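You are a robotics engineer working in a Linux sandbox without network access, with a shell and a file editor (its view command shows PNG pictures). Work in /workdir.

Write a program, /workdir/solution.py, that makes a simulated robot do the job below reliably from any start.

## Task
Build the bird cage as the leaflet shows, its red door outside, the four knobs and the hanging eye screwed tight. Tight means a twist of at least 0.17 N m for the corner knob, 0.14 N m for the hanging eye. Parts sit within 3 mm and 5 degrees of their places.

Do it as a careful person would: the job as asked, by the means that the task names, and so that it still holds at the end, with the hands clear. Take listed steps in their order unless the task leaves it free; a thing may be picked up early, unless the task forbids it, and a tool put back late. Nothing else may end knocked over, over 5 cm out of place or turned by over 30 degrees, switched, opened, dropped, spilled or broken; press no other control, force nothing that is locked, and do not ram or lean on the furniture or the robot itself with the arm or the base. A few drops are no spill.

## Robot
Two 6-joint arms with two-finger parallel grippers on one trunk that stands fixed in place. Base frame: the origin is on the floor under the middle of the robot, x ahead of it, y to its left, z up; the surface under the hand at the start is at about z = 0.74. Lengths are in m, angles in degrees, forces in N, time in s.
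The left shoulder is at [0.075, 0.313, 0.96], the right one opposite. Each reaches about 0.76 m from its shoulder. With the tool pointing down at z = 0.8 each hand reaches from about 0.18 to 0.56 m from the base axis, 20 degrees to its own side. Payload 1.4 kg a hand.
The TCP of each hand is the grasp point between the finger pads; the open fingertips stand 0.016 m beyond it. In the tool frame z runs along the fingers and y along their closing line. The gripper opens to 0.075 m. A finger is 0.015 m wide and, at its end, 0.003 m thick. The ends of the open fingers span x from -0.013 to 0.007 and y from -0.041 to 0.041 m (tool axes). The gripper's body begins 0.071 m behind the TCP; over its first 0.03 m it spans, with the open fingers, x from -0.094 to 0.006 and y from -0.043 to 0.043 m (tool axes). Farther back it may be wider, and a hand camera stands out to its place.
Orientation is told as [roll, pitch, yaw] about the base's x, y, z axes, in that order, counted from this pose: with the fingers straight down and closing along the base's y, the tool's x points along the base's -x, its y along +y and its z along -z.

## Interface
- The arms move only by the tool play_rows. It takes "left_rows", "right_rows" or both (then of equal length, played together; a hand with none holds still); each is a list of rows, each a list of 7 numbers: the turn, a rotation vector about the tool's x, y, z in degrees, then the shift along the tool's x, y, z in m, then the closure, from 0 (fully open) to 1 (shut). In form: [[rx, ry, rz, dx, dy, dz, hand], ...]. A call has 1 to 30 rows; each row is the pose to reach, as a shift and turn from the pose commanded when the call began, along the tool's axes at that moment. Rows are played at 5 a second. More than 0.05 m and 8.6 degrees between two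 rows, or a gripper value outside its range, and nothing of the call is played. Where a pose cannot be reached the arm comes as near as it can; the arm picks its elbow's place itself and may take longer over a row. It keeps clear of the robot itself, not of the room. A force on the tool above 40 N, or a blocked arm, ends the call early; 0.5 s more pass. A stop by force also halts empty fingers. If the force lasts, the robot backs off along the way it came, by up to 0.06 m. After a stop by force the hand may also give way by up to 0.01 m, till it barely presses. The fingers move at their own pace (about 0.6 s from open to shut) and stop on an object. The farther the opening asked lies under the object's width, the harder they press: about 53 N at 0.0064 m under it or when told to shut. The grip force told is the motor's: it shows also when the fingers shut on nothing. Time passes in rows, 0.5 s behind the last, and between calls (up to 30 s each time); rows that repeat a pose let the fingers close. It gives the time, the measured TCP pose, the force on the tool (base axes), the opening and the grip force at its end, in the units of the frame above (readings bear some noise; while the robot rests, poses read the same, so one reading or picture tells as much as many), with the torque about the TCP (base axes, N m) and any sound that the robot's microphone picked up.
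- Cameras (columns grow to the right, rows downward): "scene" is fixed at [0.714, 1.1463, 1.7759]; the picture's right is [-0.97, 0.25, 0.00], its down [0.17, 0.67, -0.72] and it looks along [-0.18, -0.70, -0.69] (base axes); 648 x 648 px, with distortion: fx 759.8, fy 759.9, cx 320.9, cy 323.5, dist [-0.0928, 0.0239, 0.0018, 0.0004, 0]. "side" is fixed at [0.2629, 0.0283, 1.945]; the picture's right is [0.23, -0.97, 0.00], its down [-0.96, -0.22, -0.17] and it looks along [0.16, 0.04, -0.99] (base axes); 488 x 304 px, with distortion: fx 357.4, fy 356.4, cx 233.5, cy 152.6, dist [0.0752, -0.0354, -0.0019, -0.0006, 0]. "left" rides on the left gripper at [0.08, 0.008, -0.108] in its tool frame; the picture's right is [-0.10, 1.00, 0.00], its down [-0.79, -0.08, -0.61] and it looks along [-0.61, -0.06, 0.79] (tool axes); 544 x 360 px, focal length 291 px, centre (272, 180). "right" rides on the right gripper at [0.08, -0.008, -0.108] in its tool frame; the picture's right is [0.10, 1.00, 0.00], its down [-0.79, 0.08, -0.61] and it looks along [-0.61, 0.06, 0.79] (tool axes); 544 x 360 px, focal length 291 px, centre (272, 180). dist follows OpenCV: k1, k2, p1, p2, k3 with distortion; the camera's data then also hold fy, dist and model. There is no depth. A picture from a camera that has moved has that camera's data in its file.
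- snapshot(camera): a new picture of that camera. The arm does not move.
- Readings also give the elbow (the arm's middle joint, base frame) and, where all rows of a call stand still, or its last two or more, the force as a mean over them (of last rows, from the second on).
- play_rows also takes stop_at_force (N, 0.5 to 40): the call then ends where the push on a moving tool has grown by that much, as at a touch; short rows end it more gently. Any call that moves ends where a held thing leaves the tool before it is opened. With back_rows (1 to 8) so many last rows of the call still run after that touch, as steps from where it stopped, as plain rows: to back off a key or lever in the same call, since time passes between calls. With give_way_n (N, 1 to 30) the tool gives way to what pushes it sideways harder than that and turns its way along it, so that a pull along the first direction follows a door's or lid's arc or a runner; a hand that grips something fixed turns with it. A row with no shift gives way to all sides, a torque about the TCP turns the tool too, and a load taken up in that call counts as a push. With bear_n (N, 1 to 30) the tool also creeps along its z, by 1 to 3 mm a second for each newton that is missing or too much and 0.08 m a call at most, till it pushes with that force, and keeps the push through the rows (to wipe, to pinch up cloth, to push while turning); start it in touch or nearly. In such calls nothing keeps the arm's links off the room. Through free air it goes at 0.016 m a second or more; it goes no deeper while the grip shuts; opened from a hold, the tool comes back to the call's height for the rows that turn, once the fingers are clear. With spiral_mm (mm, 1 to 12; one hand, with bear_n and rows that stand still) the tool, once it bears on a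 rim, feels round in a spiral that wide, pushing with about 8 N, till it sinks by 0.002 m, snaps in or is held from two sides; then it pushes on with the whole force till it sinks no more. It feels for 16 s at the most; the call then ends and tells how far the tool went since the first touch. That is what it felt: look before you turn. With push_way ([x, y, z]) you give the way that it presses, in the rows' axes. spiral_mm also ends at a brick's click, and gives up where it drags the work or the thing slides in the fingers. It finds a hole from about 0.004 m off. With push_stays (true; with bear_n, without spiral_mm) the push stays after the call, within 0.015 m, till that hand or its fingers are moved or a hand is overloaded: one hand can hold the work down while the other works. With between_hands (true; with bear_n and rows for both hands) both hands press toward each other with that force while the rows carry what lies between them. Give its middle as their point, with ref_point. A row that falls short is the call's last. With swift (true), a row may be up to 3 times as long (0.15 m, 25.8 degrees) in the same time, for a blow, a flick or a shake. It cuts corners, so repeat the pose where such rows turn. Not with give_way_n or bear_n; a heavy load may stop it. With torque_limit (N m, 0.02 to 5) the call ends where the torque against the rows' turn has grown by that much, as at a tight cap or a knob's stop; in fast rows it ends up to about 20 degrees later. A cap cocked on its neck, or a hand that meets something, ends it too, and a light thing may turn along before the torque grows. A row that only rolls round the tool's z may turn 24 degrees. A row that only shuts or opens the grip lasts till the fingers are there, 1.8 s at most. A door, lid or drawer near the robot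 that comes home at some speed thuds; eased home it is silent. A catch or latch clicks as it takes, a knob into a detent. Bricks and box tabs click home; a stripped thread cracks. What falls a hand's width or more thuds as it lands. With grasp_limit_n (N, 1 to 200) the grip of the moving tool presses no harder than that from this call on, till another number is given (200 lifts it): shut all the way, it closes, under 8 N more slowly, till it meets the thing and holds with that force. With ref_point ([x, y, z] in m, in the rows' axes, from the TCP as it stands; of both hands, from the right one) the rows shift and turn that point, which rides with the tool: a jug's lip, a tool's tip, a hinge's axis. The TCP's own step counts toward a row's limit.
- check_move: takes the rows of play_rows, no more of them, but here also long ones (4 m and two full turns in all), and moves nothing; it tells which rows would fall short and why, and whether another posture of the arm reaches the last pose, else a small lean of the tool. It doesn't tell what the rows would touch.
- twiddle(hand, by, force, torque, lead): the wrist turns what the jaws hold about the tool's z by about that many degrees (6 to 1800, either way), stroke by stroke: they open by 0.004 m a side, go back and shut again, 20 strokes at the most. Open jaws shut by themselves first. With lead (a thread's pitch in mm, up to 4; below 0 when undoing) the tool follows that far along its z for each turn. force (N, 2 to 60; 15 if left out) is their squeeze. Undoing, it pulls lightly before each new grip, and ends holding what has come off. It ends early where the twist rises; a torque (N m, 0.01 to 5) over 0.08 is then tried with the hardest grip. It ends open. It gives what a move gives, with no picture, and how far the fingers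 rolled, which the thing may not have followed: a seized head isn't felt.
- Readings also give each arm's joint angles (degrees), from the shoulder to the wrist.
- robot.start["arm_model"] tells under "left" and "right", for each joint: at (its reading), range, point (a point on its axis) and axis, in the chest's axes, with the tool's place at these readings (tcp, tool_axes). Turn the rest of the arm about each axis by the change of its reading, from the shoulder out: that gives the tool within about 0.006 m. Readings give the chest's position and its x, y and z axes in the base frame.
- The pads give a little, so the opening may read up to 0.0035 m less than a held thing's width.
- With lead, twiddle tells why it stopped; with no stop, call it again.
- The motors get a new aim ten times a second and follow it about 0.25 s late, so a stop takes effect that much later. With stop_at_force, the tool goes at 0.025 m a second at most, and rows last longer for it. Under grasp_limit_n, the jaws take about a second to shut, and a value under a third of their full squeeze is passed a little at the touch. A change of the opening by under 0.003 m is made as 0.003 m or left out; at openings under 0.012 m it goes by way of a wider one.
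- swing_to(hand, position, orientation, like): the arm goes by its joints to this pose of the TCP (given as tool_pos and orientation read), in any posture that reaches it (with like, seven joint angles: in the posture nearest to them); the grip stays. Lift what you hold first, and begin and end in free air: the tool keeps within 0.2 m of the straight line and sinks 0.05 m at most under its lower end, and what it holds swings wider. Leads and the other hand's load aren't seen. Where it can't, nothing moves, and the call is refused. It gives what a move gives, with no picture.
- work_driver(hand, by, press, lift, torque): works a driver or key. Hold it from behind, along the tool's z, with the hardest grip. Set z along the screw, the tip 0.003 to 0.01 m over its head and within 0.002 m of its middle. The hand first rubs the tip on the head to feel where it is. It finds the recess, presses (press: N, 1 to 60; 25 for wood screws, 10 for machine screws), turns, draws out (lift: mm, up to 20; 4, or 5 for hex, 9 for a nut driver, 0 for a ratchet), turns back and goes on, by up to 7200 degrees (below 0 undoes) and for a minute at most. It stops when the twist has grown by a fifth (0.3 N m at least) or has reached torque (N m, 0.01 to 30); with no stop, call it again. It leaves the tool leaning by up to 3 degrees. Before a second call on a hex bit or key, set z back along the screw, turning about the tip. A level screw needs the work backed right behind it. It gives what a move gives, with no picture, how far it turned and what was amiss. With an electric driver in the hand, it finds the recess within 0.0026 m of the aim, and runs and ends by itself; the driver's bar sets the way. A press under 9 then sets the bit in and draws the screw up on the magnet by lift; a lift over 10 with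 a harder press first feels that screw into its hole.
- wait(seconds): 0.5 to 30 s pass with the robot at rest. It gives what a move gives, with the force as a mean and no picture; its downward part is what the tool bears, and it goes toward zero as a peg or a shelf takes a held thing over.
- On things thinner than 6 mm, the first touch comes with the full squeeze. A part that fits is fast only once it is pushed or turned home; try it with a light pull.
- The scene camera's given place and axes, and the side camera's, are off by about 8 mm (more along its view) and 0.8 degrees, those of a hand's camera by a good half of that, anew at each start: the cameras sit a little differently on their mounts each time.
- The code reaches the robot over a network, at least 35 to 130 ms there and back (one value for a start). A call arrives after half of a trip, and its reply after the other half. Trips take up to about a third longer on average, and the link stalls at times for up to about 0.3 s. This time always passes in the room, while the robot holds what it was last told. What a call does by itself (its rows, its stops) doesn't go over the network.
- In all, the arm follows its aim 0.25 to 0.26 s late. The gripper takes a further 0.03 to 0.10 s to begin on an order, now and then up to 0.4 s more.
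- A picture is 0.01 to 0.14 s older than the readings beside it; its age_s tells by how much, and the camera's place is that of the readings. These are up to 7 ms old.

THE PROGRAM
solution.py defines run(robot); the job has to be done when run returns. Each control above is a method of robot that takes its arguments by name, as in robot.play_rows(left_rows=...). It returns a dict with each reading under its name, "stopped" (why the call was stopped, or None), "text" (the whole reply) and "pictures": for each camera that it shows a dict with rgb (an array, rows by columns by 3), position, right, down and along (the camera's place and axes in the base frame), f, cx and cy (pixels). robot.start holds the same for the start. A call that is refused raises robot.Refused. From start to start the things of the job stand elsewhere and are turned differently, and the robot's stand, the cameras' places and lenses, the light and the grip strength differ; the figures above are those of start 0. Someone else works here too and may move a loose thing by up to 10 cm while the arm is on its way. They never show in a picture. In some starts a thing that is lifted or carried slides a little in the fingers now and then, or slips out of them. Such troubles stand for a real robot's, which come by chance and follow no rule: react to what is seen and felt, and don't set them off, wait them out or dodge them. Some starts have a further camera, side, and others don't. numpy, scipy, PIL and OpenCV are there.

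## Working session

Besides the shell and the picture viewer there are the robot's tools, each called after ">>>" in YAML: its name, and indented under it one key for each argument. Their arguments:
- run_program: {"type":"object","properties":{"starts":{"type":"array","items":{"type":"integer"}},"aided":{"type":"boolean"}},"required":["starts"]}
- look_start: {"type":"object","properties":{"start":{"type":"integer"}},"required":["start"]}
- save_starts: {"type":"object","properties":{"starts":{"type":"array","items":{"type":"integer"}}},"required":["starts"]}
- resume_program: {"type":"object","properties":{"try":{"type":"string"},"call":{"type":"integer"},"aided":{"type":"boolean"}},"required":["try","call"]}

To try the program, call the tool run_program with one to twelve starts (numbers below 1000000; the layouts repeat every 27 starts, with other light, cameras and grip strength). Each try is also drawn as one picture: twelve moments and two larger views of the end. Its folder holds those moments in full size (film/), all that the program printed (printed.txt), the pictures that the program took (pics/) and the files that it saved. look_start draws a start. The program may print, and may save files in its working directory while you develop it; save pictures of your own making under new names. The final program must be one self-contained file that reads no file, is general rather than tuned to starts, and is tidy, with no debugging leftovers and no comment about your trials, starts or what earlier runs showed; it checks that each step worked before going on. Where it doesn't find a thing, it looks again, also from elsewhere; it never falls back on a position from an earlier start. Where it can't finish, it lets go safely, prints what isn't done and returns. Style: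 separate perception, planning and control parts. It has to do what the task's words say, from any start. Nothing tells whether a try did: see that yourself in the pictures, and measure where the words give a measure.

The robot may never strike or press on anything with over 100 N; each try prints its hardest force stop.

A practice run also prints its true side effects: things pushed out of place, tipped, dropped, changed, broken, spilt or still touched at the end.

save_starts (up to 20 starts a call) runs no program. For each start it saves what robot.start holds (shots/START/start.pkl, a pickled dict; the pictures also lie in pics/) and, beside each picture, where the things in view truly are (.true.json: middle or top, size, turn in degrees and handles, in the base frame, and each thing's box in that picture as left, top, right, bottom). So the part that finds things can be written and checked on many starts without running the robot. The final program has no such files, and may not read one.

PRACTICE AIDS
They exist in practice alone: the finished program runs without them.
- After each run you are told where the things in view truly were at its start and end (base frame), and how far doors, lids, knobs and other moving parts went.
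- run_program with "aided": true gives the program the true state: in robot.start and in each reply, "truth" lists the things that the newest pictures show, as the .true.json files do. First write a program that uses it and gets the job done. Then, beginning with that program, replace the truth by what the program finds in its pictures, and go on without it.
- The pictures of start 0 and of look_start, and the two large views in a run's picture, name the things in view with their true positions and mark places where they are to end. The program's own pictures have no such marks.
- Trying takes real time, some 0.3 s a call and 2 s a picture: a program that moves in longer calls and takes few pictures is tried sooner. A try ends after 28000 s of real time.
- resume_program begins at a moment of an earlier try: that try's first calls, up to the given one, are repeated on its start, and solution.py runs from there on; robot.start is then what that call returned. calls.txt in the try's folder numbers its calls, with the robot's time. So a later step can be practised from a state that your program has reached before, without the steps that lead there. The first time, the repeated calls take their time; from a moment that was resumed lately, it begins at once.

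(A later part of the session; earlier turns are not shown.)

```bash
cd /workdir; ls runs | tail -10; cat tmp/top.txt | tail -40; ls runs/037* 2>/dev/null | head; tail -3 runs/037*/log.txt 2>/dev/null | cut -c1-150
```

```text
036_start29
036_start30
037_start45
037_start46
037_start47
037_start48
037_start49
037_start50
037_start51
037_start52
  439 root      20   0   22396  13016   1856 R   4.1   0.3   2:32.92 python3.13
  353 root       0 -20       0      0      0 I   3.6   0.0   0:01.77 kworker/1+
21:16:34
top - 21:18:26 up  6:18,  0 users,  load average: 20.85, 18.31, 10.05
Tasks: 111 total, 6 running, 105 sleep, 0 d-sleep, 0 stopped, 0 zombie
%Cpu(s): 90.7 us,  7.5 sy,  0.0 ni,  0.0 id,  0.0 wa,  0.0 hi,  0.0 si,  1.9 st 
MiB Mem :   3984.7 total,   1280.3 free,   2777.5 used,    101.8 buff/cache     
MiB Swap:      0.0 total,      0.0 free,      0.0 used.   1207.3 avail Mem 

  PID USER      PR  NI    VIRT    RES    SHR S  %CPU  %MEM     TIME+ COMMAND
 9212 agent     20   0  917452 490220  14420 R  57.3  12.0   1:26.07 python3.13
 9188 agent     20   0  969620 542812  14952 R  25.6  13.3   1:34.87 python3.13
 9200 agent     20   0  911604 480328  10392 R  21.8  11.8   1:29.00 python3.13
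 9216 agent     20   0  958320 530936  14440 R  21.8  13.0   1:31.08 python3.13
 9224 agent     20   0  984116 555084  12620 R  21.6  13.6   1:30.95 python3.13
 9242 agent     20   0    5788   2516   1516 S   1.2   0.1   0:09.54 sh
 9243 agent     20   0    5788   2540   1544 S   1.0   0.1   0:08.50 sh
 9244 agent     20   0    5788   2496   1496 S   1.0   0.1   0:09.24 sh
 9245 agent     20   0    5788   2544   1548 S   1.0   0.1   0:09.73 sh
 9246 agent     20   0    5788   2444   1444 S   1.0   0.1   0:08.57 sh
  439 root      20   0   22396  14340   3180 S   0.6   0.4   2:58.82 python3.13
21:20:26
top - 21:20:31 up  6:20,  0 users,  load average: 2.73, 12.18, 8.83
Tasks: 82 total, 1 running, 81 sleep, 0 d-sleep, 0 stopped, 0 zombie
%Cpu(s):  0.1 us,  0.3 sy,  0.0 ni, 99.5 id,  0.0 wa,  0.0 hi,  0.0 si,  0.1 st 
MiB Mem :   3984.7 total,   3757.8 free,    301.5 used,     98.6 buff/cache     
MiB Swap:      0.0 total,      0.0 free,      0.0 used.   3683.2 avail Mem 

  PID USER      PR  NI    VIRT    RES    SHR S  %CPU  %MEM     TIME+ COMMAND
  439 root      20   0   22396  14340   3180 S   0.8   0.4   2:59.70 python3.13
    1 root      10 -10   67252  14396  10036 S   0.2   0.4   1:11.02 process_a+
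    2 root      20   0       0      0      0 S   0.0   0.0   0:00.00 kthreadd
    3 root      20   0       0      0      0 S   0.0   0.0   0:00.00 pool_work+
    4 root       0 -20       0      0      0 I   0.0   0.0   0:00.00 kworker/R+
    5 root       0 -20       0      0      0 I   0.0   0.0   0:00.00 kworker/R+
    6 root       0 -20       0      0      0 I   0.0   0.0   0:00.00 kworker/R+
    7 root       0 -20       0      0      0 I   0.0   0.0   0:00.00 kworker/R+
    8 root       0 -20       0      0      0 I   0.0   0.0   0:00.00 kworker/R+
   10 root       0 -20       0      0      0 I   0.0   0.0   0:00.00 kworker/0+
   13 root       0 -20       0      0      0 I   0.0   0.0   0:00.00 kworker/R+
runs/037_start45:
ck
log.txt
ov
pics
printed.txt
solution.py
trace.txt

runs/037_start46:
```

```bash
ps aux --sort=-rss | head -15 | cut -c1-180; free -m; cd /workdir; ls runs | tail -12; for r in runs/037*; do echo $r; ls $r | tr '\n' ' '; echo; tail -n 3 $r/log.txt 2>/dev/null | cut -c1-200; done; wc src/*.py
```

```text
USER       PID %CPU %MEM    VSZ   RSS TTY      STAT START   TIME COMMAND
root         1  0.3  0.3  67272 14420 ?        S<Ll 14:59   1:12 /process_api --firecracker-init --addr 0.0.0.0:2024 --max-ws-buffer-size 32768 --block-local-connections --log-vsoc
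agent    12268  0.0  0.1   7112  4216 ?        R    21:32   0:00 ps aux --sort=-rss
agent      444  0.0  0.0   6204  3676 ?        Ss   14:59   0:00 bash /dev/fd/3
agent    12264  0.0  0.0   6204  3464 ?        S    21:32   0:00 bash /dev/fd/3
agent    12259  0.0  0.0   7696  3412 ?        S    21:30   0:00 sleep 120
agent    12270  0.0  0.0   7696  3240 ?        S    21:32   0:00 cut -c1-180
agent    12269  0.0  0.0   7696  3144 ?        S    21:32   0:00 head -15
agent    12265  0.0  0.0   5944  2976 ?        S    21:32   0:00 bash /dev/fd/3
agent     9138  0.1  0.0   5260  1936 ?        S    21:06   0:02 sh -c while true; do date +%T; top -b -n 2 -d 5 | awk "/^top/{n++} n==2" | head -18 | cut -c1-90; sleep 120; done
root       443  0.0  0.0   5552  1064 ?        Sl   14:59   0:02 line_io_tools/binary_backend --uid 1000 --gid 1000 --startup-timeout 60 --env {"AWS_CA_BUNDLE": "/etc/ssl/certs/ca-
root         2  0.0  0.0      0     0 ?        S    14:59   0:00 [kthreadd]
root         3  0.0  0.0      0     0 ?        S    14:59   0:00 [pool_workqueue_release]
root         4  0.0  0.0      0     0 ?        I<   14:59   0:00 [kworker/R-rcu_gp]
               total        used        free      shared  buff/cache   available
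Mem:            3984         298        3763          13          93        3686
Swap:              0           0           0
036_start27
036_start28
036_start29
036_start30
037_start45
037_start46
037_start47
037_start48
037_start49
037_start50
037_start51
037_start52
runs/037_start45
ck log.txt ov pics printed.txt solution.py trace.txt 
[46]    score knob 1 11.1 [683.   9. 752.] 90
[46]    score knob 2 10.7 [632. -89. 752.] 90
[46]    score knob 3 9.1 [ 354. -110.  752.] 90
runs/037_start46
ck log.txt ov pics printed.txt solution.py trace.txt 
[47]    score cup 2 31.4 [ 357. -376.  755.] 0
[47]    score knob 1 13.4 [338.  46. 752.] 90
[47]    score knob 2 18.6 [639. -83. 752.] 90
runs/037_start47
ck log.txt ov pics printed.txt solution.py trace.txt 
[49]    score cup 2 18.7 [291.   9. 755.] 0
[49]    score knob 1 20.7 [590.  86. 752.] 90
[49]    score knob 2 18.5 [645.  49. 752.] 90
runs/037_start48
ck log.txt ov pics printed.txt solution.py trace.txt 
[48]    score knob 1 15.4 [664.  24. 752.] 90
[48]    score knob 2 16.2 [380.  94. 752.] 90
[48]    score knob 3 15.0 [388. -83. 752.] 90
runs/037_start49
ck log.txt ov pics printed.txt solution.py trace.txt 
[48]    score cup 2 22.8 [ 416. -488.  755.] 0
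[48]    score knob 1 17.1 [347. 254. 752.] 90
[48]    score knob 2 14.1 [432. -92. 752.] 90
runs/037_start50
ck log.txt ov pics printed.txt solution.py trace.txt 
[45]    score door 20.3 [396. 433. 752.] 69
[45]    score cup 2 22.8 [ 693. -496.  755.] 0
[45]    score knob 1 20.1 [462.  33. 752.] 90
runs/037_start51
ck log.txt ov pics printed.txt solution.py trace.txt 
[48]    score cup 2 32.0 [ 525. -417.  755.] 0
[48]    score knob 1 21.5 [488.  -9. 752.] 90
[48]    score knob 2 14.3 [328. 289. 752.] 90
runs/037_start52
ck log.txt ov pics printed.txt solution.py trace.txt 
[51]    score knob 1 17.9 [358. 120. 752.] 90
[51]    score knob 2 17.5 [640.  19. 752.] 90
[51]    score knob 3 16.7 [371.  51. 752.] 90
   138    554   3647 src/a_geom.py
   142   1136   8625 src/b_shape.py
   138   1097   7413 src/c_arm.py
   323   2505  19700 src/d_see.py
   260   2042  13950 src/e_kit.py
   408   2417  21245 src/f_world.py
   216   1566  13409 src/g_find.py
   490   3529  29691 src/h_plan.py
   195   1133  10263 src/i_ctrl.py
   302   1758  17467 src/j_job.py
   200   1329  11494 src/k_fit.py
   147    729   7058 src/l_job.py
  2959  19795 163962 total
```

```bash
cd /workdir; kill 9138; pkill -x sleep; cat src/a_geom.py src/b_shape.py src/c_arm.py
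```

```text
"""Builds the bird cage with two arms.

Parts of the program: geometry (frames, the kit's shapes, the arms), perception (edge fitting of
those shapes in pictures), planning (reach and clearance), control (moves and visual servoing)
and the job's steps.  Lengths are in m; angles are in radians unless a name says otherwise.
"""
import collections
import contextlib
import functools
import itertools
import math

import cv2
import numpy as np
from scipy.sparse import csgraph
from scipy.spatial.distance import cdist
from scipy.spatial.transform import Rotation

# ---------------------------------------------------------------------------- geometry: frames

MM = 0.001
DEG = math.pi / 180
TABLE_Z = 0.74
EX, EY, EZ = np.eye(3)
HANDS = ("left", "right")


def unit(v):
    return np.asarray(v, float) / (np.linalg.norm(v) + 1e-12)


def rot_x(a):
    c, s = math.cos(a), math.sin(a)
    return np.array([[1, 0, 0], [0, c, -s], [0, s, c]])


def rot_y(a):
    c, s = math.cos(a), math.sin(a)
    return np.array([[c, 0, s], [0, 1, 0], [-s, 0, c]])


def rot_z(a):
    c, s = math.cos(a), math.sin(a)
    return np.array([[c, -s, 0], [s, c, 0], [0, 0, 1]])


def skew(v):
    return np.array([[0, -v[2], v[1]], [v[2], 0, -v[0]], [-v[1], v[0], 0]])


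def rot(vector):
    return cv2.Rodrigues(np.asarray(vector, float).reshape(3, 1))[0]


def rotvec(R):
    w = 0.5 * np.array([R[2, 1] - R[1, 2], R[0, 2] - R[2, 0], R[1, 0] - R[0, 1]])
    s, c = math.sqrt(w @ w), 0.5 * (R[0, 0] + R[1, 1] + R[2, 2] - 1)
    if s < 1e-4:
        return w if c > 0 else Rotation.from_matrix(R).as_rotvec()
    return w * (math.atan2(s, c) / s)


def pose(p=(0, 0, 0), R=None):
    T = np.eye(4)
    T[:3, 3] = p
    if R is not None:
        T[:3, :3] = R
    return T


def flat_pose(x, y, yaw, z=TABLE_Z):
    return pose((x, y, z), rot_z(yaw))


def inv(T):
    return pose(-T[:3, :3].T @ T[:3, 3], T[:3, :3].T)


def apply(T, points):
    return np.asarray(points, float) @ T[:3, :3].T + T[:3, 3]


def shifted(T, offset):
    """The pose moved by an offset given in the outer frame."""
    return pose(T[:3, 3] + offset, T[:3, :3])


def turned(T, R, about):
    """The pose turned by R about a point, both given in the outer frame."""
    return pose(about + R @ (T[:3, 3] - about), R @ T[:3, :3])


def nudge(T, d):
    """The pose changed by d: a shift and a turn about its own origin, in the outer frame."""
    return pose(T[:3, 3] + d[:3], rot(d[3:]) @ T[:3, :3])


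def gap(T, U):
    """The d for which nudge(U, d) is T."""
    return np.concatenate([T[:3, 3] - U[:3, 3], rotvec(T[:3, :3] @ U[:3, :3].T)])


def lever(arm):
    """Carries a small shift and turn to a point that lies an arm's length away."""
    return np.block([[np.eye(3), -skew(arm)], [np.zeros((3, 3)), np.eye(3)]])


def twice(R):
    """Turns the shift and the turn of a small motion alike."""
    return np.kron(np.eye(2), R)


def spread(shift, turn):
    """The covariance of a pose, from its deviations in mm and in degrees."""
    return np.diag(np.concatenate([np.broadcast_to(shift, 3) * MM, np.broadcast_to(turn, 3) * DEG]) ** 2)


def yaw_of(T):
    return math.atan2(T[1, 0], T[0, 0])


def tilt_of(T):
    return math.acos(np.clip(T[2, 2], -1, 1))


def wrap(a, period=2 * math.pi):
    return (a + period / 2) % period - period / 2


def align(a, b):
    """The least turn that takes direction a to direction b."""
    a, b = unit(a), unit(b)
    axis = np.cross(a, b)
    s = np.linalg.norm(axis)
    if s < 1e-9:
        return np.eye(3) if a @ b > 0 else rot(math.pi * unit(np.cross(a, EX if abs(a[0]) < 0.9 else EY)))
    return rot(axis / s * math.atan2(s, a @ b))


# ---------------------------------------------------------------------------- geometry: shapes

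BOX, TUBE, BALL = 0, 1, 2
UNKNOWN, TABLE, WOOD, DARK, PINE, CANE, BRASS, GREEN, YELLOW, RED, BLACK, PAPER, HOLE = range(13)
CORNERS = np.array(list(itertools.product((-1.0, 1.0), repeat=3)))


class Shape:
    """A rigid thing made of boxes, tubes and balls, given in mm, with the edges that a camera sees."""

    def __init__(self):
        self.solids, self.lines, self.rounds = [], [], []

    def box(self, x, y, z, material, R=None, edges=True, bevel=0.5):
        lo, hi = np.sort(np.array([x, y, z], float) * MM, axis=1).T
        R = np.eye(3) if R is None else R
        centre, half = R @ (lo + hi) / 2, (hi - lo) / 2
        for axis, s, t in itertools.product(range(3) if edges else (), (-1, 1), (-1, 1)):
            n1, n2 = s * R[:, (axis + 1) % 3], t * R[:, (axis + 2) % 3]
            mid = centre + n1 * half[(axis + 1) % 3] + n2 * half[(axis + 2) % 3]
            run = R[:, axis] * half[axis]
            self.lines.append((mid - run, mid + run, n1, n2, len(self.solids)))
        self.solids.append((BOX, R, centre, half, 0.0, material, bevel * MM))
        return self

    def tube(self, a, b, radius, material, bore=0.0, rims=True, edges=True):
        a, b = np.array(a, float) * MM, np.array(b, float) * MM
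        radius, bore, R = radius * MM, bore * MM, align(EZ, b - a)
        count = 12 if radius < 0.007 else 24
        circles = [(radius, 1)] + ([(bore, -1)] if bore else [])
        for (end, up), (r, out) in itertools.product(((a, -1), (b, 1)) if rims and edges else (), circles):
            for angle in np.arange(count) * 2 * math.pi / count:
                radial = R @ (math.cos(angle), math.sin(angle), 0)
                run = np.cross(R[:, 2], radial) * r * math.pi / count
                mid = end + radial * r * (1 - (math.pi / count) ** 2 / 6)
                self.lines.append((mid - run, mid + run, up * R[:, 2], out * radial, len(self.solids)))
        if edges:
            self.rounds.append(len(self.solids))
        half = np.array([radius, radius, np.linalg.norm(b - a) / 2])
        self.solids.append((TUBE, R, (a + b) / 2, half, bore, material, 0.0))
        return self

    def ball(self, centre, radius, material):
        self.rounds.append(len(self.solids))
        self.solids.append((BALL, np.eye(3), np.array(centre, float) * MM, np.full(3, radius * MM), 0.0, material, 0.0))
        return self

    def include(self, other, T):
        """Adds the solids of another shape that stands at the pose T."""
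        first, R = len(self.solids), T[:3, :3]
        self.solids += [(kind, R @ axes, apply(T, centre), *rest) for kind, axes, centre, *rest in other.solids]
        self.lines += [(apply(T, a), apply(T, b), R @ n1, R @ n2, first + solid) for a, b, n1, n2, solid in other.lines]
        self.rounds += [first + solid for solid in other.rounds]
        return self

    def done(self):
        self.kind, self.R, self.centre, self.half, self.bore, self.material, self.bevel = map(np.array, zip(*self.solids))
        self.corners = self.centre[:, None] + np.einsum("nij,nkj->nki", self.R, CORNERS * self.half[:, None])
        self.lo, self.hi = self.corners.min((0, 1)), self.corners.max((0, 1))
        self.axes = self.R.transpose(1, 2, 0).reshape(3, -1)
        self.origin = np.einsum("nji,nj->in", self.R, self.centre)
        lines = [np.array(column) for column in zip(*self.lines)] or [np.zeros((0, 3))] * 4 + [np.zeros(0, int)]
        self.line_a, self.line_b, self.line_n1, self.line_n2, self.line_solid = lines
        rounds = np.array(self.rounds, int)
        self.tubes, self.balls = rounds[self.kind[rounds] == TUBE], rounds[self.kind[rounds] == BALL]
        return self

    def distance(self, points):
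        """How far points are from the nearest solid; negative inside."""
        x, y, z = ((points @ self.axes).reshape(len(points), 3, -1) - self.origin).transpose(1, 0, 2)
        boxes, radius = self.kind == BOX, np.sqrt(x * x + y * y + z * z * (self.kind == BALL))
        ring = np.maximum(radius - self.half[:, 0], np.where(self.bore > 0, self.bore, -1) - radius)
        x, y = np.where(boxes, np.abs(x) - self.half[:, 0], ring), np.where(boxes, np.abs(y) - self.half[:, 1], -1)
        z = np.where(self.kind == BALL, -1, np.abs(z) - self.half[:, 2])
        outside = np.sqrt(np.maximum(x, 0) ** 2 + np.maximum(y, 0) ** 2 + np.maximum(z, 0) ** 2)
        return (outside + np.minimum(np.maximum(np.maximum(x, y), z), 0)).min(1)

    def skin(self, count, rng):
        """Points spread evenly over the surface, their normals and materials, and the area of each."""
        a, b, c = self.half.T
        faces = np.where((self.kind == BOX)[:, None], 8 * np.stack([b * c, a * c, a * b], 1),
                         math.pi * np.stack([4 * a * c, 4 * self.bore * c, 2 * (a * a - self.bore ** 2)], 1))
        faces[self.kind == BALL, 1:] = 0
        steps = (np.arange(count) + 0.5) / count * faces.sum()
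        solid, face = np.divmod(np.searchsorted(np.cumsum(faces), steps), 3)
        half, bore, kind = self.half[solid], self.bore[solid], self.kind[solid]
        normal = np.eye(3)[face] * rng.choice((-1, 1), (count, 1))
        point = np.where(normal != 0, normal, rng.uniform(-1, 1, (count, 3))) * half
        angle = np.arange(count) * 2.39996
        radial = np.stack([np.cos(angle), np.sin(angle), np.zeros(count)], 1)
        radius = np.choose(face, (half[:, 0], bore, np.sqrt(rng.uniform(bore ** 2, half[:, 0] ** 2))))
        tube, ball = kind == TUBE, kind == BALL
        point[tube, :2] = (radial * radius[:, None])[tube, :2]
        normal[tube & (face < 2)] = (radial * (1 - 2 * face[:, None]))[tube & (face < 2)]
        height = point[ball, 2:] / half[ball, 2:]
        normal[ball] = radial[ball] * np.sqrt(1 - height ** 2) + height * EZ
        point[ball] = normal[ball] * half[ball]
        point, normal = (np.einsum("nij,nj->ni", self.R[solid], v) for v in (point, normal))
        point += self.centre[solid]
        bare = self.distance(point + 0.5 * MM * normal) > 0.2 * MM
        return point[bare], normal[bare], self.material[solid][bare], faces.sum() / count

    def cover(self, size):
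        """Balls of about that size that together enclose the shape."""
        counts = np.ceil((self.hi - self.lo) / size).astype(int)
        cell = (self.hi - self.lo) / counts
        centres = self.lo + cell * (np.array(list(np.ndindex(*counts))) + 0.5)
        radius = np.linalg.norm(cell) / 2
        centres = centres[self.distance(centres) < 0.9 * radius]
        return np.column_stack([centres, np.full(len(centres), 0.9 * radius)])

    def outline(self, eye):
        """Edges and outlines seen from a point: their ends, solids, whether they face it, and what rounding takes off them."""
        view = eye - (self.line_a + self.line_b) / 2
        first, second = ((view * normal).sum(1, keepdims=True) for normal in (self.line_n1, self.line_n2))
        facing = ((first > 0) | (second > 0))[:, 0]
        grazing = (np.abs(second) * self.line_n1 + np.abs(first) * self.line_n2) / np.hypot(first, second)
        inset = self.bevel[self.line_solid, None] * (first * second < 0) * (grazing - self.line_n1 - self.line_n2)
        A, B, solid = [self.line_a], [self.line_b], [self.line_solid]
        if len(self.tubes):
            axis, centre, half = self.R[self.tubes, :, 2], self.centre[self.tubes], self.half[self.tubes]
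            out = eye - centre
            out -= axis * (out * axis).sum(1, keepdims=True)
            distance = np.linalg.norm(out, axis=1, keepdims=True) + 1e-9
            cos = np.minimum(half[:, :1] / distance, 1)
            for side in (-1, 1):
                mid = centre + half[:, :1] * (cos * out + side * np.sqrt(1 - cos ** 2) * np.cross(axis, out)) / distance
                A.append(mid - axis * half[:, 2:])
                B.append(mid + axis * half[:, 2:])
                solid.append(self.tubes)
        for i in self.balls:
            R, angles = align(EZ, eye - self.centre[i]), np.arange(12) * math.pi / 6
            radial = np.outer(np.cos(angles), R[:, 0]) + np.outer(np.sin(angles), R[:, 1])
            mid, run = self.centre[i] + radial * self.half[i, 0], np.cross(R[:, 2], radial) * self.half[i, 0] / 4
            A.append(mid - run)
            B.append(mid + run)
            solid.append(np.full(12, i))
        solid = np.concatenate(solid)
        more = len(solid) - len(facing)
        return np.vstack(A), np.vstack(B), solid, np.append(facing, np.ones(more, bool)), np.vstack([inset, np.zeros((more, 3))])


# ---------------------------------------------------------------------------- geometry: the arms

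LIMITS = np.array([[-148, 173], [-88, 118], [2, 175], [-88, 88], [2, 178], [-118, 118]]) * DEG
UPPER_ARM, FOREARM, WRIST_LINK = 0.264, np.array([-0.06, 0, 0.245]), 0.0741
WRIST_TO_TCP = np.array([0.044, 0, 0.1663])
TOOL_DOWN = np.diag([-1.0, 1.0, -1.0])
FULL_OPENING = 0.075
# A finger's profile in mm: z, x of the straight edge, x of the flared edge, thickness, pad's setback.
FINGER = np.array([
    (13.8, 6.6, -5.4, 2.5, 0.2), (10.8, 6.5, -7.7, 3.3, 0.15), (5.8, 6.4, -12.4, 4.2, 0.15), (-2.2, 6.4, -19.8, 5.65, 0.35),
    (-12.2, 6.5, -28.2, 7.4, 0.9), (-22.2, 6.7, -37.1, 11.4, 1.5), (-32.2, 6.7, -44.8, 15.55, 1.8),
    (-44.2, 6.8, -53.5, 20.6, 1.9), (-56.0, 6.8, -88.0, 24.0, 1.9)])
# The links' masses: link, centre of mass, kg.
MASSES = ((1, (0, 0, 0.13), 0.6), (2, (-0.05, 0, 0.12), 0.6), (3, (0, 0, 0.04), 0.35), (5, (0, 0, 0), 0.35),
          (6, (-0.04, 0, -0.11), 0.7))


def tool_axes(pitch, yaw, roll=0.0):
    """The tool leaning by pitch from straight down toward the heading yaw, rolled about its fingers."""
    return rot_z(yaw) @ rot_y(-pitch) @ TOOL_DOWN @ rot_z(roll)


def turns(axis, angles):
    """Rotation matrices about a coordinate axis, one for each angle."""
    R, i, j = np.zeros((len(angles), 3, 3)), (axis + 1) % 3, (axis + 2) % 3
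    R[:, axis, axis], R[:, i, i], R[:, j, j] = 1, np.cos(angles), np.cos(angles)
    R[:, j, i], R[:, i, j] = np.sin(angles), -np.sin(angles)
    return R


def chain(a, b, radius, count):
    return [(*p, radius) for p in np.linspace(a, b, count)]


class Kinematics:
    """One arm's joints, and its links as balls."""

    def __init__(self, hand):
        self.side = 1 if hand == "left" else -1
        self.foot = pose((0.06, 0.3 * self.side, 0.96))
        self.mount = pose((0.0797, 0.0077 * self.side, -0.1085), Rotation.from_matrix([
            (-0.0975 * self.side, -0.787, -0.6092), (0.9952, -0.077 * self.side, -0.0597 * self.side),
            (0, -0.6121, 0.7907)]).as_matrix())
        body = [(x, y, -84, 20) for x in (-77, -44, -11) for y in (-27, 0, 27)] + [(-44, 0, z, 31) for z in (-118, -145, -172)]
        body += [(-82, 0, -110, 16), (88, 8 * self.side, -118, 19)] + chain((-8, 0, -121), (70, 7 * self.side, -119), 7, 8)
        links = [(1, chain((0, 0, 60), (0, 0, 264), 47, 5)), (2, chain((-45, 0, 30), (-60, 0, 215), 38, 6)),
                 (3, [(0, -12, 0, 36), (0, 12, 0, 36), (-52, 0, 30, 26), (-60, 0, 72, 36)]), (6, body)]
        self.link = np.concatenate([np.full(len(balls), link) for link, balls in links])
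        self.balls = np.vstack([balls for _, balls in links]) * MM
        finger = []
        for z in (12.8, 9.5, 5.8, 1.5, -4, -11, -20, -31, -44, -57):
            front, back, thick = (np.interp(-z, -FINGER[:, 0], FINGER[:, k]) for k in (1, 2, 3))
            count = int((front - back) / max(thick, 5)) + 1
            finger += chain((front - thick / 2, thick / 2, z), (back + thick / 2, thick / 2, z), thick / 2, count)
        self.finger = np.array(finger + [(-6, 12, -72, 13), (-44, 12, -72, 13), (-80, 12, -72, 13)]) * MM

    def frames(self, q):
        """For rows of joint angles, the axes and origins of the six links and the tool."""
        q = np.atleast_2d(q)
        R = [self.foot[:3, :3] @ turns(2, -self.side * q[:, 0])]
        p = [np.tile(self.foot[:3, 3], (len(q), 1))]
        for k, offset in ((1, (0.02, 0, 0)), (2, (0, 0, UPPER_ARM)), (3, FOREARM)):
            p.append(p[-1] + R[-1] @ offset)
            R.append(R[-1] @ turns(1, q[:, k]))
        p += [p[-1] + R[-1][:, :, 2] * WRIST_LINK] * 2
        R.append(R[-1] @ turns(0, -self.side * q[:, 4]))
        R.append(R[-1] @ turns(1, q[:, 5]))
        R.append(R[-1] @ rot_x(self.side * math.pi / 2))
        p.append(p[-1] + R[-1] @ WRIST_TO_TCP)
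        return np.stack(R, 1), np.stack(p, 1)

    def forward(self, q):
        """The tool's pose for joint angles, or a stack of poses for rows of them."""
        R, p = self.frames(q)
        T = np.tile(np.eye(4), (len(R), 1, 1))
        T[:, :3, :3], T[:, :3, 3] = R[:, 6], p[:, 6]
        return T if np.ndim(q) == 2 else T[0]

    def axes(self, R):
        return np.stack([-self.side * R[:, 0, :, 2], R[:, 1, :, 1], R[:, 2, :, 1], R[:, 3, :, 1],
                         -self.side * R[:, 4, :, 0], R[:, 5, :, 1]], 1)

    def jacobian(self, q):
        """The tool's shift and turn for each joint's turn."""
        R, p = self.frames(q)
        axes = self.axes(R)[0]
        return np.vstack([np.cross(axes, p[0, 6] - p[0, :6]).T, axes.T])

    def weight(self, q):
        """The torque that the arm's own weight puts on each joint."""
        R, p = self.frames(q)
        axes, torque = self.axes(R), np.zeros((len(R), 6))
        for link, centre, mass in MASSES:
            arms = (p[:, link] + R[:, link] @ centre)[:, None] - p[:, :6]
            torque += (axes * np.cross(arms, -9.8 * mass * EZ)).sum(2) * (np.arange(6) <= link)
        return torque.reshape(np.shape(q))

    def inverse(self, T):
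        """Joint angles for a pose of the tool or a stack of them; nan where the arm is too short."""
        stack = inv(self.foot) @ T.reshape(-1, 4, 4)
        wrist = stack[:, :3, 3] - stack[:, :3, :3] @ WRIST_TO_TCP
        heading = np.arctan2(wrist[:, 1], wrist[:, 0])
        R = turns(2, -heading) @ stack[:, :3, :3]
        sway = np.arccos(np.clip(-self.side * R[:, 1, 2], -1, 1))
        lean = wrap(np.arctan2(R[:, 0, 2], R[:, 2, 2]) - 2.2) + 2.2
        rest = turns(0, self.side * sway) @ turns(1, -lean) @ R @ rot_x(-self.side * math.pi / 2)
        out = np.hypot(wrist[:, 0], wrist[:, 1]) - 0.02 - WRIST_LINK * np.sin(lean)
        up, fore = wrist[:, 2] - WRIST_LINK * np.cos(lean), np.linalg.norm(FOREARM)
        cos = (out ** 2 + up ** 2 - UPPER_ARM ** 2 - fore ** 2) / (2 * UPPER_ARM * fore)
        bend = np.where(np.abs(cos) <= 1, np.arccos(np.clip(cos, -1, 1)), np.nan)
        shoulder = np.arctan2(out, up) - np.arctan2(fore * np.sin(bend), UPPER_ARM + fore * np.cos(bend))
        elbow = bend + math.atan2(-FOREARM[0], FOREARM[2])
        q = np.stack([-self.side * heading, shoulder, elbow, lean - shoulder - elbow, sway,
                      np.arctan2(rest[:, 0, 2], rest[:, 0, 0])], 1)
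        return q.reshape(T.shape[:-2] + (6,))

    def fingers(self, opening):
        one = self.finger + (0, opening / 2, 0, 0)
        return np.vstack([one, one * (1, -1, 1, 1)])

    def body(self, q, opening, extra=np.zeros((0, 4))):
        """The centres and radii of the balls of the links, the fingers and extra balls on the tool."""
        R, p = self.frames(q)
        balls = np.vstack([self.balls, self.fingers(opening), extra])
        link = np.concatenate([self.link, np.full(len(balls) - len(self.link), 6)])
        centres = np.empty((len(R), len(balls), 3))
        for k in (1, 2, 3, 6):
            centres[:, link == k] = balls[link == k, :3] @ R[:, k].transpose(0, 2, 1) + p[:, k, None]
        return centres, balls[:, 3]


def joint_room(q):
    """How far joint angles are from their stops and from a stretched elbow or wrist; negative when out of reach."""
    room = np.minimum(q - LIMITS[:, 0], LIMITS[:, 1] - q).min(-1)
    straight = np.minimum(q[..., 2] - 22 * DEG, 75 * DEG - np.abs(q[..., 4] - math.pi / 2)) / 2
    return np.nan_to_num(np.minimum(room, straight), nan=-1.0)
```

```bash
cd /workdir; cat src/d_see.py
```

```text
# ---------------------------------------------------------------------------- perception: edges

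# For each material: its tone, and how much that varies in brightness, in saturation and in hue.
TONES, TONE_SPREADS = np.hsplit(np.array([
    (4.7, 0.08, -0.12, 0.7, 0.3, 0.2), (4.85, -0.14, 0.06, 0.45, 0.09, 0.04), (4.5, 0.42, -0.37, 0.4, 0.14, 0.06),
    (3.85, 0.32, -0.24, 0.4, 0.15, 0.08), (4.9, 0.25, -0.42, 0.4, 0.09, 0.05), (4.85, 0.21, -0.31, 0.4, 0.1, 0.05),
    (4.45, 0.25, -0.75, 0.5, 0.28, 0.08), (4.4, -0.64, -0.6, 0.4, 0.16, 0.08), (4.45, 0.17, -1.05, 0.45, 0.35, 0.08),
    (4.5, 0.86, -0.14, 0.4, 0.2, 0.07), (3.9, 0.03, -0.06, 0.5, 0.08, 0.06), (5.2, 0.05, -0.1, 0.4, 0.08, 0.06),
    (3.4, 0.2, -0.15, 0.5, 0.2, 0.1)]), 2)
GREY = np.array([0.03, -0.08])
PALM_ROW = 283


def tone(rgb):
    """Log brightness and two log colour ratios: light and colour cast only add to these."""
    logs = np.log(rgb + 12.0)
    return np.stack([logs @ (0.3, 0.5, 0.2), logs[..., 0] - logs[..., 1], logs[..., 2] - logs[..., 1]], -1)


class Picture:
    """A picture free of distortion, with the place that the robot gives for its camera."""

    def __init__(self, data):
        self.f, self.centre = float(data["f"]), np.array([data["cx"], data["cy"]], float) - 0.5
        self.rgb = np.asarray(data["rgb"])
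        self.height, self.width = self.rgb.shape[:2]
        valid = np.ones((self.height, self.width), np.uint8)
        if data.get("dist") is not None:
            K = np.array([[self.f, 0, self.centre[0]], [0, self.f, self.centre[1]], [0, 0, 1]])
            given = K.copy()
            given[1, 1] = data.get("fy", self.f)
            maps = cv2.initUndistortRectifyMap(given, np.array(data["dist"], float), None, K,
                                               (self.width, self.height), cv2.CV_32FC1)
            self.rgb = cv2.remap(self.rgb, *maps, cv2.INTER_CUBIC)
            valid = cv2.remap(valid, *maps, cv2.INTER_NEAREST)
        self.sight = cv2.erode(valid, np.ones((5, 5), np.uint8), borderValue=0) * np.float32(99)
        self.smooth = cv2.GaussianBlur(self.rgb.astype(np.float32), (0, 0), 0.6)
        axes = np.array([data["right"], data["down"], data["along"]], float).T
        self.given = pose(data["position"], Rotation.from_matrix(axes).as_matrix())

    def project(self, points):
        """Pixels of points given in the camera's frame."""
        return points[..., :2] / np.maximum(points[..., 2:], 1e-3) * self.f + self.centre

    def rays(self, pixels):
        flat = (np.asarray(pixels, float) - self.centre) / self.f
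        return np.concatenate([flat, np.ones_like(flat[..., :1])], -1)

    def hide(self, centres, radii):
        """Notes that balls of the robot, given in the camera's frame, block the sight."""
        blocked = np.full_like(self.sight, 99)
        distances, angles = np.linalg.norm(centres, axis=1), np.arange(12) * math.pi / 6
        for i in np.argsort(-distances):
            if centres[i, 2] > 0.4 * distances[i]:
                size = 1.04 * radii[i] + 1.5 * distances[i] / self.f
                rim = centres[i] + size * np.column_stack([np.cos(angles), np.sin(angles)]) @ align(EZ, centres[i]).T[:2]
                cv2.fillConvexPoly(blocked, np.round(self.project(rim)).clip(-3000, 3000).astype(np.int32), centres[i, 2])
        self.sight = np.minimum(self.sight, blocked)

    def shows(self, pixels, depth):
        """Whether points at these pixels and depths are in the picture and not behind the robot."""
        u, v = np.round(pixels).astype(int).T
        inside = (u >= 0) & (v >= 0) & (u < self.width) & (v < self.height)
        return inside & (self.sight[v * inside, u * inside] > depth)


class Tracer:
    """Casts a picture's rays at shapes whose poses are given in the camera's frame."""

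    def __init__(self, picture, placed):
        self.picture = picture
        self.first = np.cumsum([0] + [len(s.kind) for s, _ in placed])
        self.R = np.concatenate([T[:3, :3] @ s.R for s, T in placed])
        self.origin = -np.einsum("nji,nj->ni", self.R, np.vstack([apply(T, s.centre) for s, T in placed]))
        self.kind, self.half, self.bore, self.material = (
            np.concatenate([getattr(s, name) for s, _ in placed]) for name in ("kind", "half", "bore", "material"))
        corners = np.concatenate([apply(T, s.corners) for s, T in placed])
        pixels = picture.project(corners)
        self.lo, self.hi = pixels.min(1), pixels.max(1)
        self.ahead = corners[..., 2].max(1) > 0

    def cast(self, pixels):
        """For each pixel the solid that is hit (-1 for none), its depth and the normal there."""
        near = (self.hi >= pixels.min(0, initial=9999)) & (self.lo <= pixels.max(0, initial=0))
        live = np.flatnonzero(self.ahead & near.all(1))
        lo, hi, u, v = self.lo[live], self.hi[live], pixels[:, :1], pixels[:, 1:]
        ray, j = np.nonzero((u >= lo[:, 0]) & (u <= hi[:, 0]) & (v >= lo[:, 1]) & (v <= hi[:, 1]))
        j = live[j]
        o, half, kind = self.origin[j], self.half[j], self.kind[j]
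        d = np.einsum("nji,nj->ni", self.R[j], self.picture.rays(pixels)[ray]) + 1e-12
        enter, leave = (-np.sign(d) * half - o) / d, (np.sign(d) * half - o) / d
        near, far = enter.max(1), leave.min(1)
        keep = np.flatnonzero((near < far) & (near > 0))
        ray, j, o, d, half, kind, near, far = (a[keep] for a in (ray, j, o, d, half, kind, near, far))
        face = enter[keep].argmax(1)
        normal = np.eye(3)[face] * -np.sign(d)
        k = np.flatnonzero(kind != BOX)
        flat = np.where((kind[k] == TUBE)[:, None], (1.0, 1.0, 0.0), 1.0)
        of, df = o[k] * flat, d[k] * flat
        a, b, c = (df * df).sum(1), (of * df).sum(1), (of * of).sum(1)
        outer, inner = b * b - a * (c - half[k, 0] ** 2), b * b - a * (c - self.bore[j[k]] ** 2)
        t_in, t_out = (-b - np.sqrt(np.abs(outer))) / a, (-b + np.sqrt(np.abs(outer))) / a
        t = np.maximum(near[k], t_in)
        hollow = (inner > 0) & (np.abs(t + b / a) < np.sqrt(np.abs(inner)) / a)
        t = np.where(hollow, (-b + np.sqrt(np.abs(inner))) / a, t)
        curved, radial = t > near[k], (of + t[:, None] * df) * np.where(hollow, -1, 1)[:, None]
        normal[k[curved]] = radial[curved] / np.linalg.norm(radial[curved], axis=1, keepdims=True)
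        near[k] = np.where((outer > 0) & (t < np.minimum(far[k], t_out)), t, np.inf)
        order = np.argsort(-near)
        order = order[np.isfinite(near[order])]
        best = np.full(len(pixels), -1)
        best[ray[order]] = order
        hit = best >= 0
        solid, depth, normals = np.full(len(pixels), -1), np.full(len(pixels), 9.0), np.zeros((len(pixels), 3))
        solid[hit], depth[hit] = j[best[hit]], near[best[hit]]
        normals[hit] = np.einsum("nij,nj->ni", self.R[solid[hit]], normal[best[hit]])
        return solid, depth, normals

    def render(self):
        """The material and the depth at each pixel."""
        height, width = self.picture.height, self.picture.width
        material, depth = np.zeros((height // 2, width // 2), np.uint8), np.zeros((height // 2, width // 2), np.float32)
        for top, left in itertools.product(range(0, height // 2, 40), range(0, width // 2, 40)):
            v, u = np.mgrid[top:min(top + 40, height // 2), left:min(left + 40, width // 2)].reshape(2, -1)
            solid, depth[v, u], _ = self.cast(np.column_stack([u, v]) * 2 + 0.5)
            material[v, u] = np.where(solid >= 0, self.material[solid], UNKNOWN)
        return [cv2.resize(image, (width, height), interpolation=cv2.INTER_NEAREST) for image in (material, depth)]


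class Marks:
    """Points on the visible edges of placed shapes, with the steps of tone expected across them."""

    def __init__(self, picture, placed, chosen):
        self.picture = picture
        columns = [self.scatter(i, *placed[i]) for i in chosen]
        self.body, self.solid, self.point, run, self.inset = map(np.concatenate, zip(*columns))
        self.aim(run)
        self.keep(picture.shows(self.pixel, self.point[:, 2]))
        self.sort_out(Tracer(picture, placed))
        self.point += self.inset
        self.pixel = picture.project(self.point)

    def scatter(self, index, shape, T):
        """Marks at even spacing along the part of a shape's outline that lies in the picture."""
        A, B, solid, facing, inset = shape.outline(inv(T)[:3, 3])
        a, b = apply(T, A), apply(T, B)
        f, w, h = self.picture.f, self.picture.width * 0.52, self.picture.height * 0.52
        start, end = np.zeros(len(A)), np.ones(len(A))
        for plane, least in (((0, 0, 1), 0.02), ((f, 0, w), 0), ((-f, 0, w), 0), ((0, f, h), 0), ((0, -f, h), 0)):
            da, db = a @ plane - least, b @ plane - least
            cut = da / (da - db + 1e-12)
            start, end = np.where(da < 0, np.maximum(start, cut), start), np.where(db < 0, np.minimum(end, cut), end)
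            facing = facing & ((da > 0) | (db > 0))
        first, last = (a + (b - a) * share[:, None] for share in (start, end))
        length = np.linalg.norm(self.picture.project(last) - self.picture.project(first), axis=1) * (facing & (end > start))
        spacing = np.clip(length.sum() / 250, 1.5, 7)
        count = (length / spacing + np.arange(len(A)) * 0.618 % 1).astype(int)
        line = np.repeat(np.arange(len(A)), count)
        share = (np.arange(len(line)) - np.repeat(np.cumsum(count) - count, count) + 0.5) / count[line]
        share = share * first[line, 2] / (share * first[line, 2] + (1 - share) * last[line, 2])
        points = first[line] + (last - first)[line] * share[:, None]
        return np.full(len(line), index), solid[line], points, (b - a)[line], inset[line] @ T[:3, :3].T

    def aim(self, run):
        self.pixel = self.picture.project(self.point)
        along = self.picture.project(self.point + 1e-3 * run) - self.pixel
        self.normal = along[:, ::-1] * (1, -1) / (np.linalg.norm(along, axis=1, keepdims=True) + 1e-12)

    def keep(self, chosen):
        for name, value in list(vars(self).items()):
            if isinstance(value, np.ndarray):
                setattr(self, name, value[chosen])

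    def sort_out(self, tracer):
        """Drops marks that are hidden or lie on no real edge."""
        n = len(self.pixel)
        reach = np.clip(0.0009 * self.picture.f / self.point[:, 2:], 0.35, 1.0)
        pixels = np.vstack([self.pixel - reach * self.normal, self.pixel + reach * self.normal])
        solid, depth, normal = tracer.cast(pixels)
        material = np.where((solid >= 0) & self.picture.shows(pixels, depth), tracer.material[solid], UNKNOWN).reshape(2, n)
        own = solid.reshape(2, n) == tracer.first[self.body] + self.solid
        behind = depth.reshape(2, n) - self.point[:, 2]
        slack = 0.0015 + 3 * reach[:, 0] * self.point[:, 2] / self.picture.f
        visible = own.any(0) & (own | (behind > -slack)).all(0)
        crease = (normal[:n] * normal[n:]).sum(1) < 0.7
        apart = (~own & (behind > 0.004)).any(0)
        self.sides, self.outward = material.T, own[0] - 1.0 * own[1]
        self.keep(visible & (crease | apart | (material[0] != material[1])))

    def search(self, reach, count=4):
        """Along each mark's normal, the offsets of the likeliest edges and how well each fits."""
        step = 0.5 if reach <= 6 else 1.0
        margin = int(round(2 / step))
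        offsets = np.arange(-int(reach / step) - margin, int(reach / step) + margin + 1) * step
        grid = self.pixel[:, None] + offsets[:, None] * self.normal[:, None]
        side = self.normal[:, None, ::-1] * (1.2, -1.2)
        strips = [cv2.remap(self.picture.smooth, (grid + k * side).astype(np.float32), None, cv2.INTER_LINEAR,
                            borderMode=cv2.BORDER_REPLICATE) for k in (-1, 0, 1)]
        profile, lag = sum(strips) / 3, int(round(1 / step))
        slope = np.zeros(profile.shape[:2])
        slope[:, lag:-lag] = np.linalg.norm(profile[:, 2 * lag:] - profile[:, :-2 * lag], axis=2)
        inner = slope[:, margin:-margin]
        before, after = slope[:, margin - 1:-margin - 1], slope[:, margin + 1:-margin + 1]
        row, col = np.nonzero((inner > before) & (inner >= after) & (inner > 6))
        top, before, after = inner[row, col], before[row, col], after[row, col]
        offset = offsets[col + margin] + step * 0.5 * (before - after) / (before + after - 2 * top)
        first, second = profile[row, col], profile[row, col + 2 * margin]
        contrast = top / (np.linalg.norm(first + second, axis=1) / 2 + 60)
        aslant = np.linalg.norm(strips[2][row, col + margin] - strips[0][row, col + margin], axis=1) / (1.2 * top)
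        fit = np.tanh(contrast / 0.15) * np.exp(-(aslant / 0.6) ** 2) * self.agreement(row, tone(second) - tone(first))
        fit *= self.picture.shows(grid[row, col + margin], self.point[row, 2])
        order = np.lexsort((-fit, row))
        rank = np.arange(len(row)) - np.searchsorted(row[order], row[order])
        order, rank = order[rank < count], rank[rank < count]
        self.offsets, self.fits = np.zeros((2, len(self.pixel), count))
        self.offsets[row[order], rank], self.fits[row[order], rank] = offset[order], fit[order]

    def agreement(self, row, seen):
        """How well seen steps of tone agree with those between the materials on a mark's two sides."""
        sides = self.sides[row]
        scale = np.array([0.45, 0.12, 0.12])
        expected, seen = (TONES[sides[:, 1]] - TONES[sides[:, 0]]) / scale, seen / scale
        size = (expected ** 2).sum(1)
        share = np.clip((seen * expected).sum(1) / (size + 1e-9), 0.4, 1.4)
        miss = ((seen - share[:, None] * expected) ** 2).sum(1) / (1.5 + 0.06 * size)
        fit = np.exp(-0.5 * miss) * np.where(sides[:, 0] == sides[:, 1], 0.6, 1.0)
        return np.where((sides == UNKNOWN).any(1), 0.5, fit)

    def slopes(self, rows, origin):
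        """How fast marks move along their normals, in pixels, as their body shifts and turns about a point."""
        point, normal = self.point[rows], self.normal[rows]
        pull = np.column_stack([normal, -(normal * point[:, :2]).sum(1) / point[:, 2]]) * self.picture.f / point[:, 2:]
        return np.hstack([pull, np.cross(point - origin, pull)])

    def seek(self, slopes, mean, precision, reach, rng):
        """The move of the marks' body, within reach, that brings most of them onto edges."""
        rows = rng.permutation(len(slopes))[:300]
        slopes, metric = slopes[rows], slopes.T @ slopes / len(slopes)
        cells, moves = np.arange(-int(reach) - 1, int(reach) + 2), np.zeros((1, 6))
        for jitter in reach / 3 * np.array([1, 0.4, 0.25, 0.15, 0.1, 0.06]):
            near = (cells[:, None] - self.offsets[rows, None]) / max(min(jitter, reach / 6), 1)
            table = (self.fits[rows, None] / (1 + near ** 2)).max(2) * (np.abs(cells) <= reach)
            root = np.linalg.cholesky(np.linalg.inv(precision + 2 * metric / jitter ** 2))
            count = 1500 if len(moves) == 1 else 600
            moves = np.vstack([moves, moves[rng.integers(len(moves), size=count)] + rng.normal(size=(count, 6)) @ root.T])
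            hits = np.clip(np.rint(moves @ slopes.T).astype(int) - cells[0], 0, len(cells) - 1)
            score = table[np.arange(len(rows)), hits].sum(1) - 0.25 * ((moves - mean) @ precision * (moves - mean)).sum(1)
            moves = moves[np.argsort(-score)[:25]]
        return moves[0]

    def settle(self, rows, slopes, mean, precision, move, widths):
        """Robust least squares for the move of the marks' body; gives it with the edges' evidence."""
        offsets, fits, index = self.offsets[rows], self.fits[rows], np.arange(len(rows))
        scale = MM * self.picture.f / self.point[rows, 2]
        heading = np.floor(np.arctan2(*self.normal[rows].T) * 4 / math.pi + 0.5).astype(int) % 4
        edge = np.unique((self.body[rows] * 100 + self.solid[rows]) * 4 + heading, return_inverse=True)[1]
        swell = self.outward[rows] * np.hypot(0.3, 0.25 * scale)
        slopes, move = np.column_stack([slopes, swell]), np.append(move, 0)
        for width in widths:
            weights = fits / (1 + ((offsets - (slopes @ move)[:, None]) / width) ** 2) ** 2
            best = weights.argmax(1)
            weight = weights[index, best]
            trust = weight / (0.15 * width ** 2 + np.bincount(edge, weight)[edge] * (0.12 ** 2 + (0.1 * scale) ** 2))
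            H, b = slopes.T @ (slopes * trust[:, None]), slopes.T @ (trust * offsets[index, best])
            H[6, 6] += 1
            sharpness, pull = H[:6, :6] - np.outer(H[6, :6], H[6, :6]) / H[6, 6], b[:6] - H[6, :6] * b[6] / H[6, 6]
            move[:6] = np.linalg.solve(sharpness + precision, pull + precision @ mean)
            move[6] = (b[6] - H[6, :6] @ move[:6]) / H[6, 6]
        return Evidence(move[:6], sharpness, pull, self.support(rows, slopes @ move, 1 + 0.15 * scale), len(rows))

    def support(self, rows, shifts, width):
        """The share of the expected edges that are there."""
        found = (self.fits[rows] / (1 + ((self.offsets[rows] - shifts[:, None]) / width[:, None]) ** 2) ** 2).max(1)
        due = self.due(rows)
        return float((found * due).sum() / (due * np.maximum(due, 0.5)).sum())

    def due(self, rows):
        """How surely each mark's edge shows in a picture."""
        sides = self.sides[rows]
        return np.where(sides[:, 0] == sides[:, 1], 0.25, np.where((sides == UNKNOWN).any(1), 0.5, 1.0))


Evidence = collections.namedtuple("Evidence", "move sharpness pull support count")


class FingerMarks(Marks):
    """Marks on the outline of a hand's own open fingers, which are darker than what lies behind them."""

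    def __init__(self, picture, tool, opening):
        self.picture, lines = picture, []
        z, front, back, thick, setback = FINGER[:-1].T * MM
        for k in PAIR:
            outer = np.column_stack([front, k * (thick + opening / 2), z])
            inner = np.column_stack([back, k * (setback + opening / 2), z])
            lines += [(a, b, (0, k, 0)) for a, b in zip(outer, outer[1:])] + [(a, b, (0, -k, 0)) for a, b in zip(inner, inner[1:])]
            lines.append(((front[0], k * opening / 2, z[0]), outer[0], EZ))
        a, b, out = (np.repeat(column, 6, axis=0) for column in zip(*lines))
        local = a + (b - a) * (np.arange(len(a))[:, None] % 6 + 0.5) / 6
        self.point, self.solid, self.body = apply(tool, local), np.arange(len(a)) // 6, np.zeros(len(a), int)
        self.aim((b - a) @ tool[:3, :3].T)
        self.normal *= np.sign(((picture.project(apply(tool, local + MM * out)) - self.pixel) * self.normal).sum(1))[:, None]
        self.sides, self.outward = np.tile((BLACK, TABLE), (len(a), 1)), np.full(len(a), 0.3)

    def agreement(self, row, seen):
        return np.tanh(np.maximum(seen[:, 0], 0) / 0.4)


def fit_body(make_marks, T, covariance, reach, rng):
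    """Fits a rigid body, from coarse to fine, whose pose in the camera's frame is expected to be T."""
    precision, guess = np.linalg.inv(covariance), T
    while True:
        marks, mean, move = make_marks(guess), gap(T, guess), np.zeros(6)
        rows = np.arange(len(marks.pixel))
        if len(rows) < 6:
            return guess, None
        marks.search(reach, 6 if reach > 6 else 3)
        slopes = marks.slopes(rows, guess[:3, 3])
        if reach <= 4:
            return guess, marks.settle(rows, slopes, mean, precision, move, (1.5, 1.0, 0.8, 0.8))
        move = marks.seek(slopes, mean, precision, reach, rng)
        guess = nudge(guess, marks.settle(rows, slopes, mean, precision, move, np.full(3, max(reach / 10, 1))).move)
        reach = max(reach / 2.5, 4)
```

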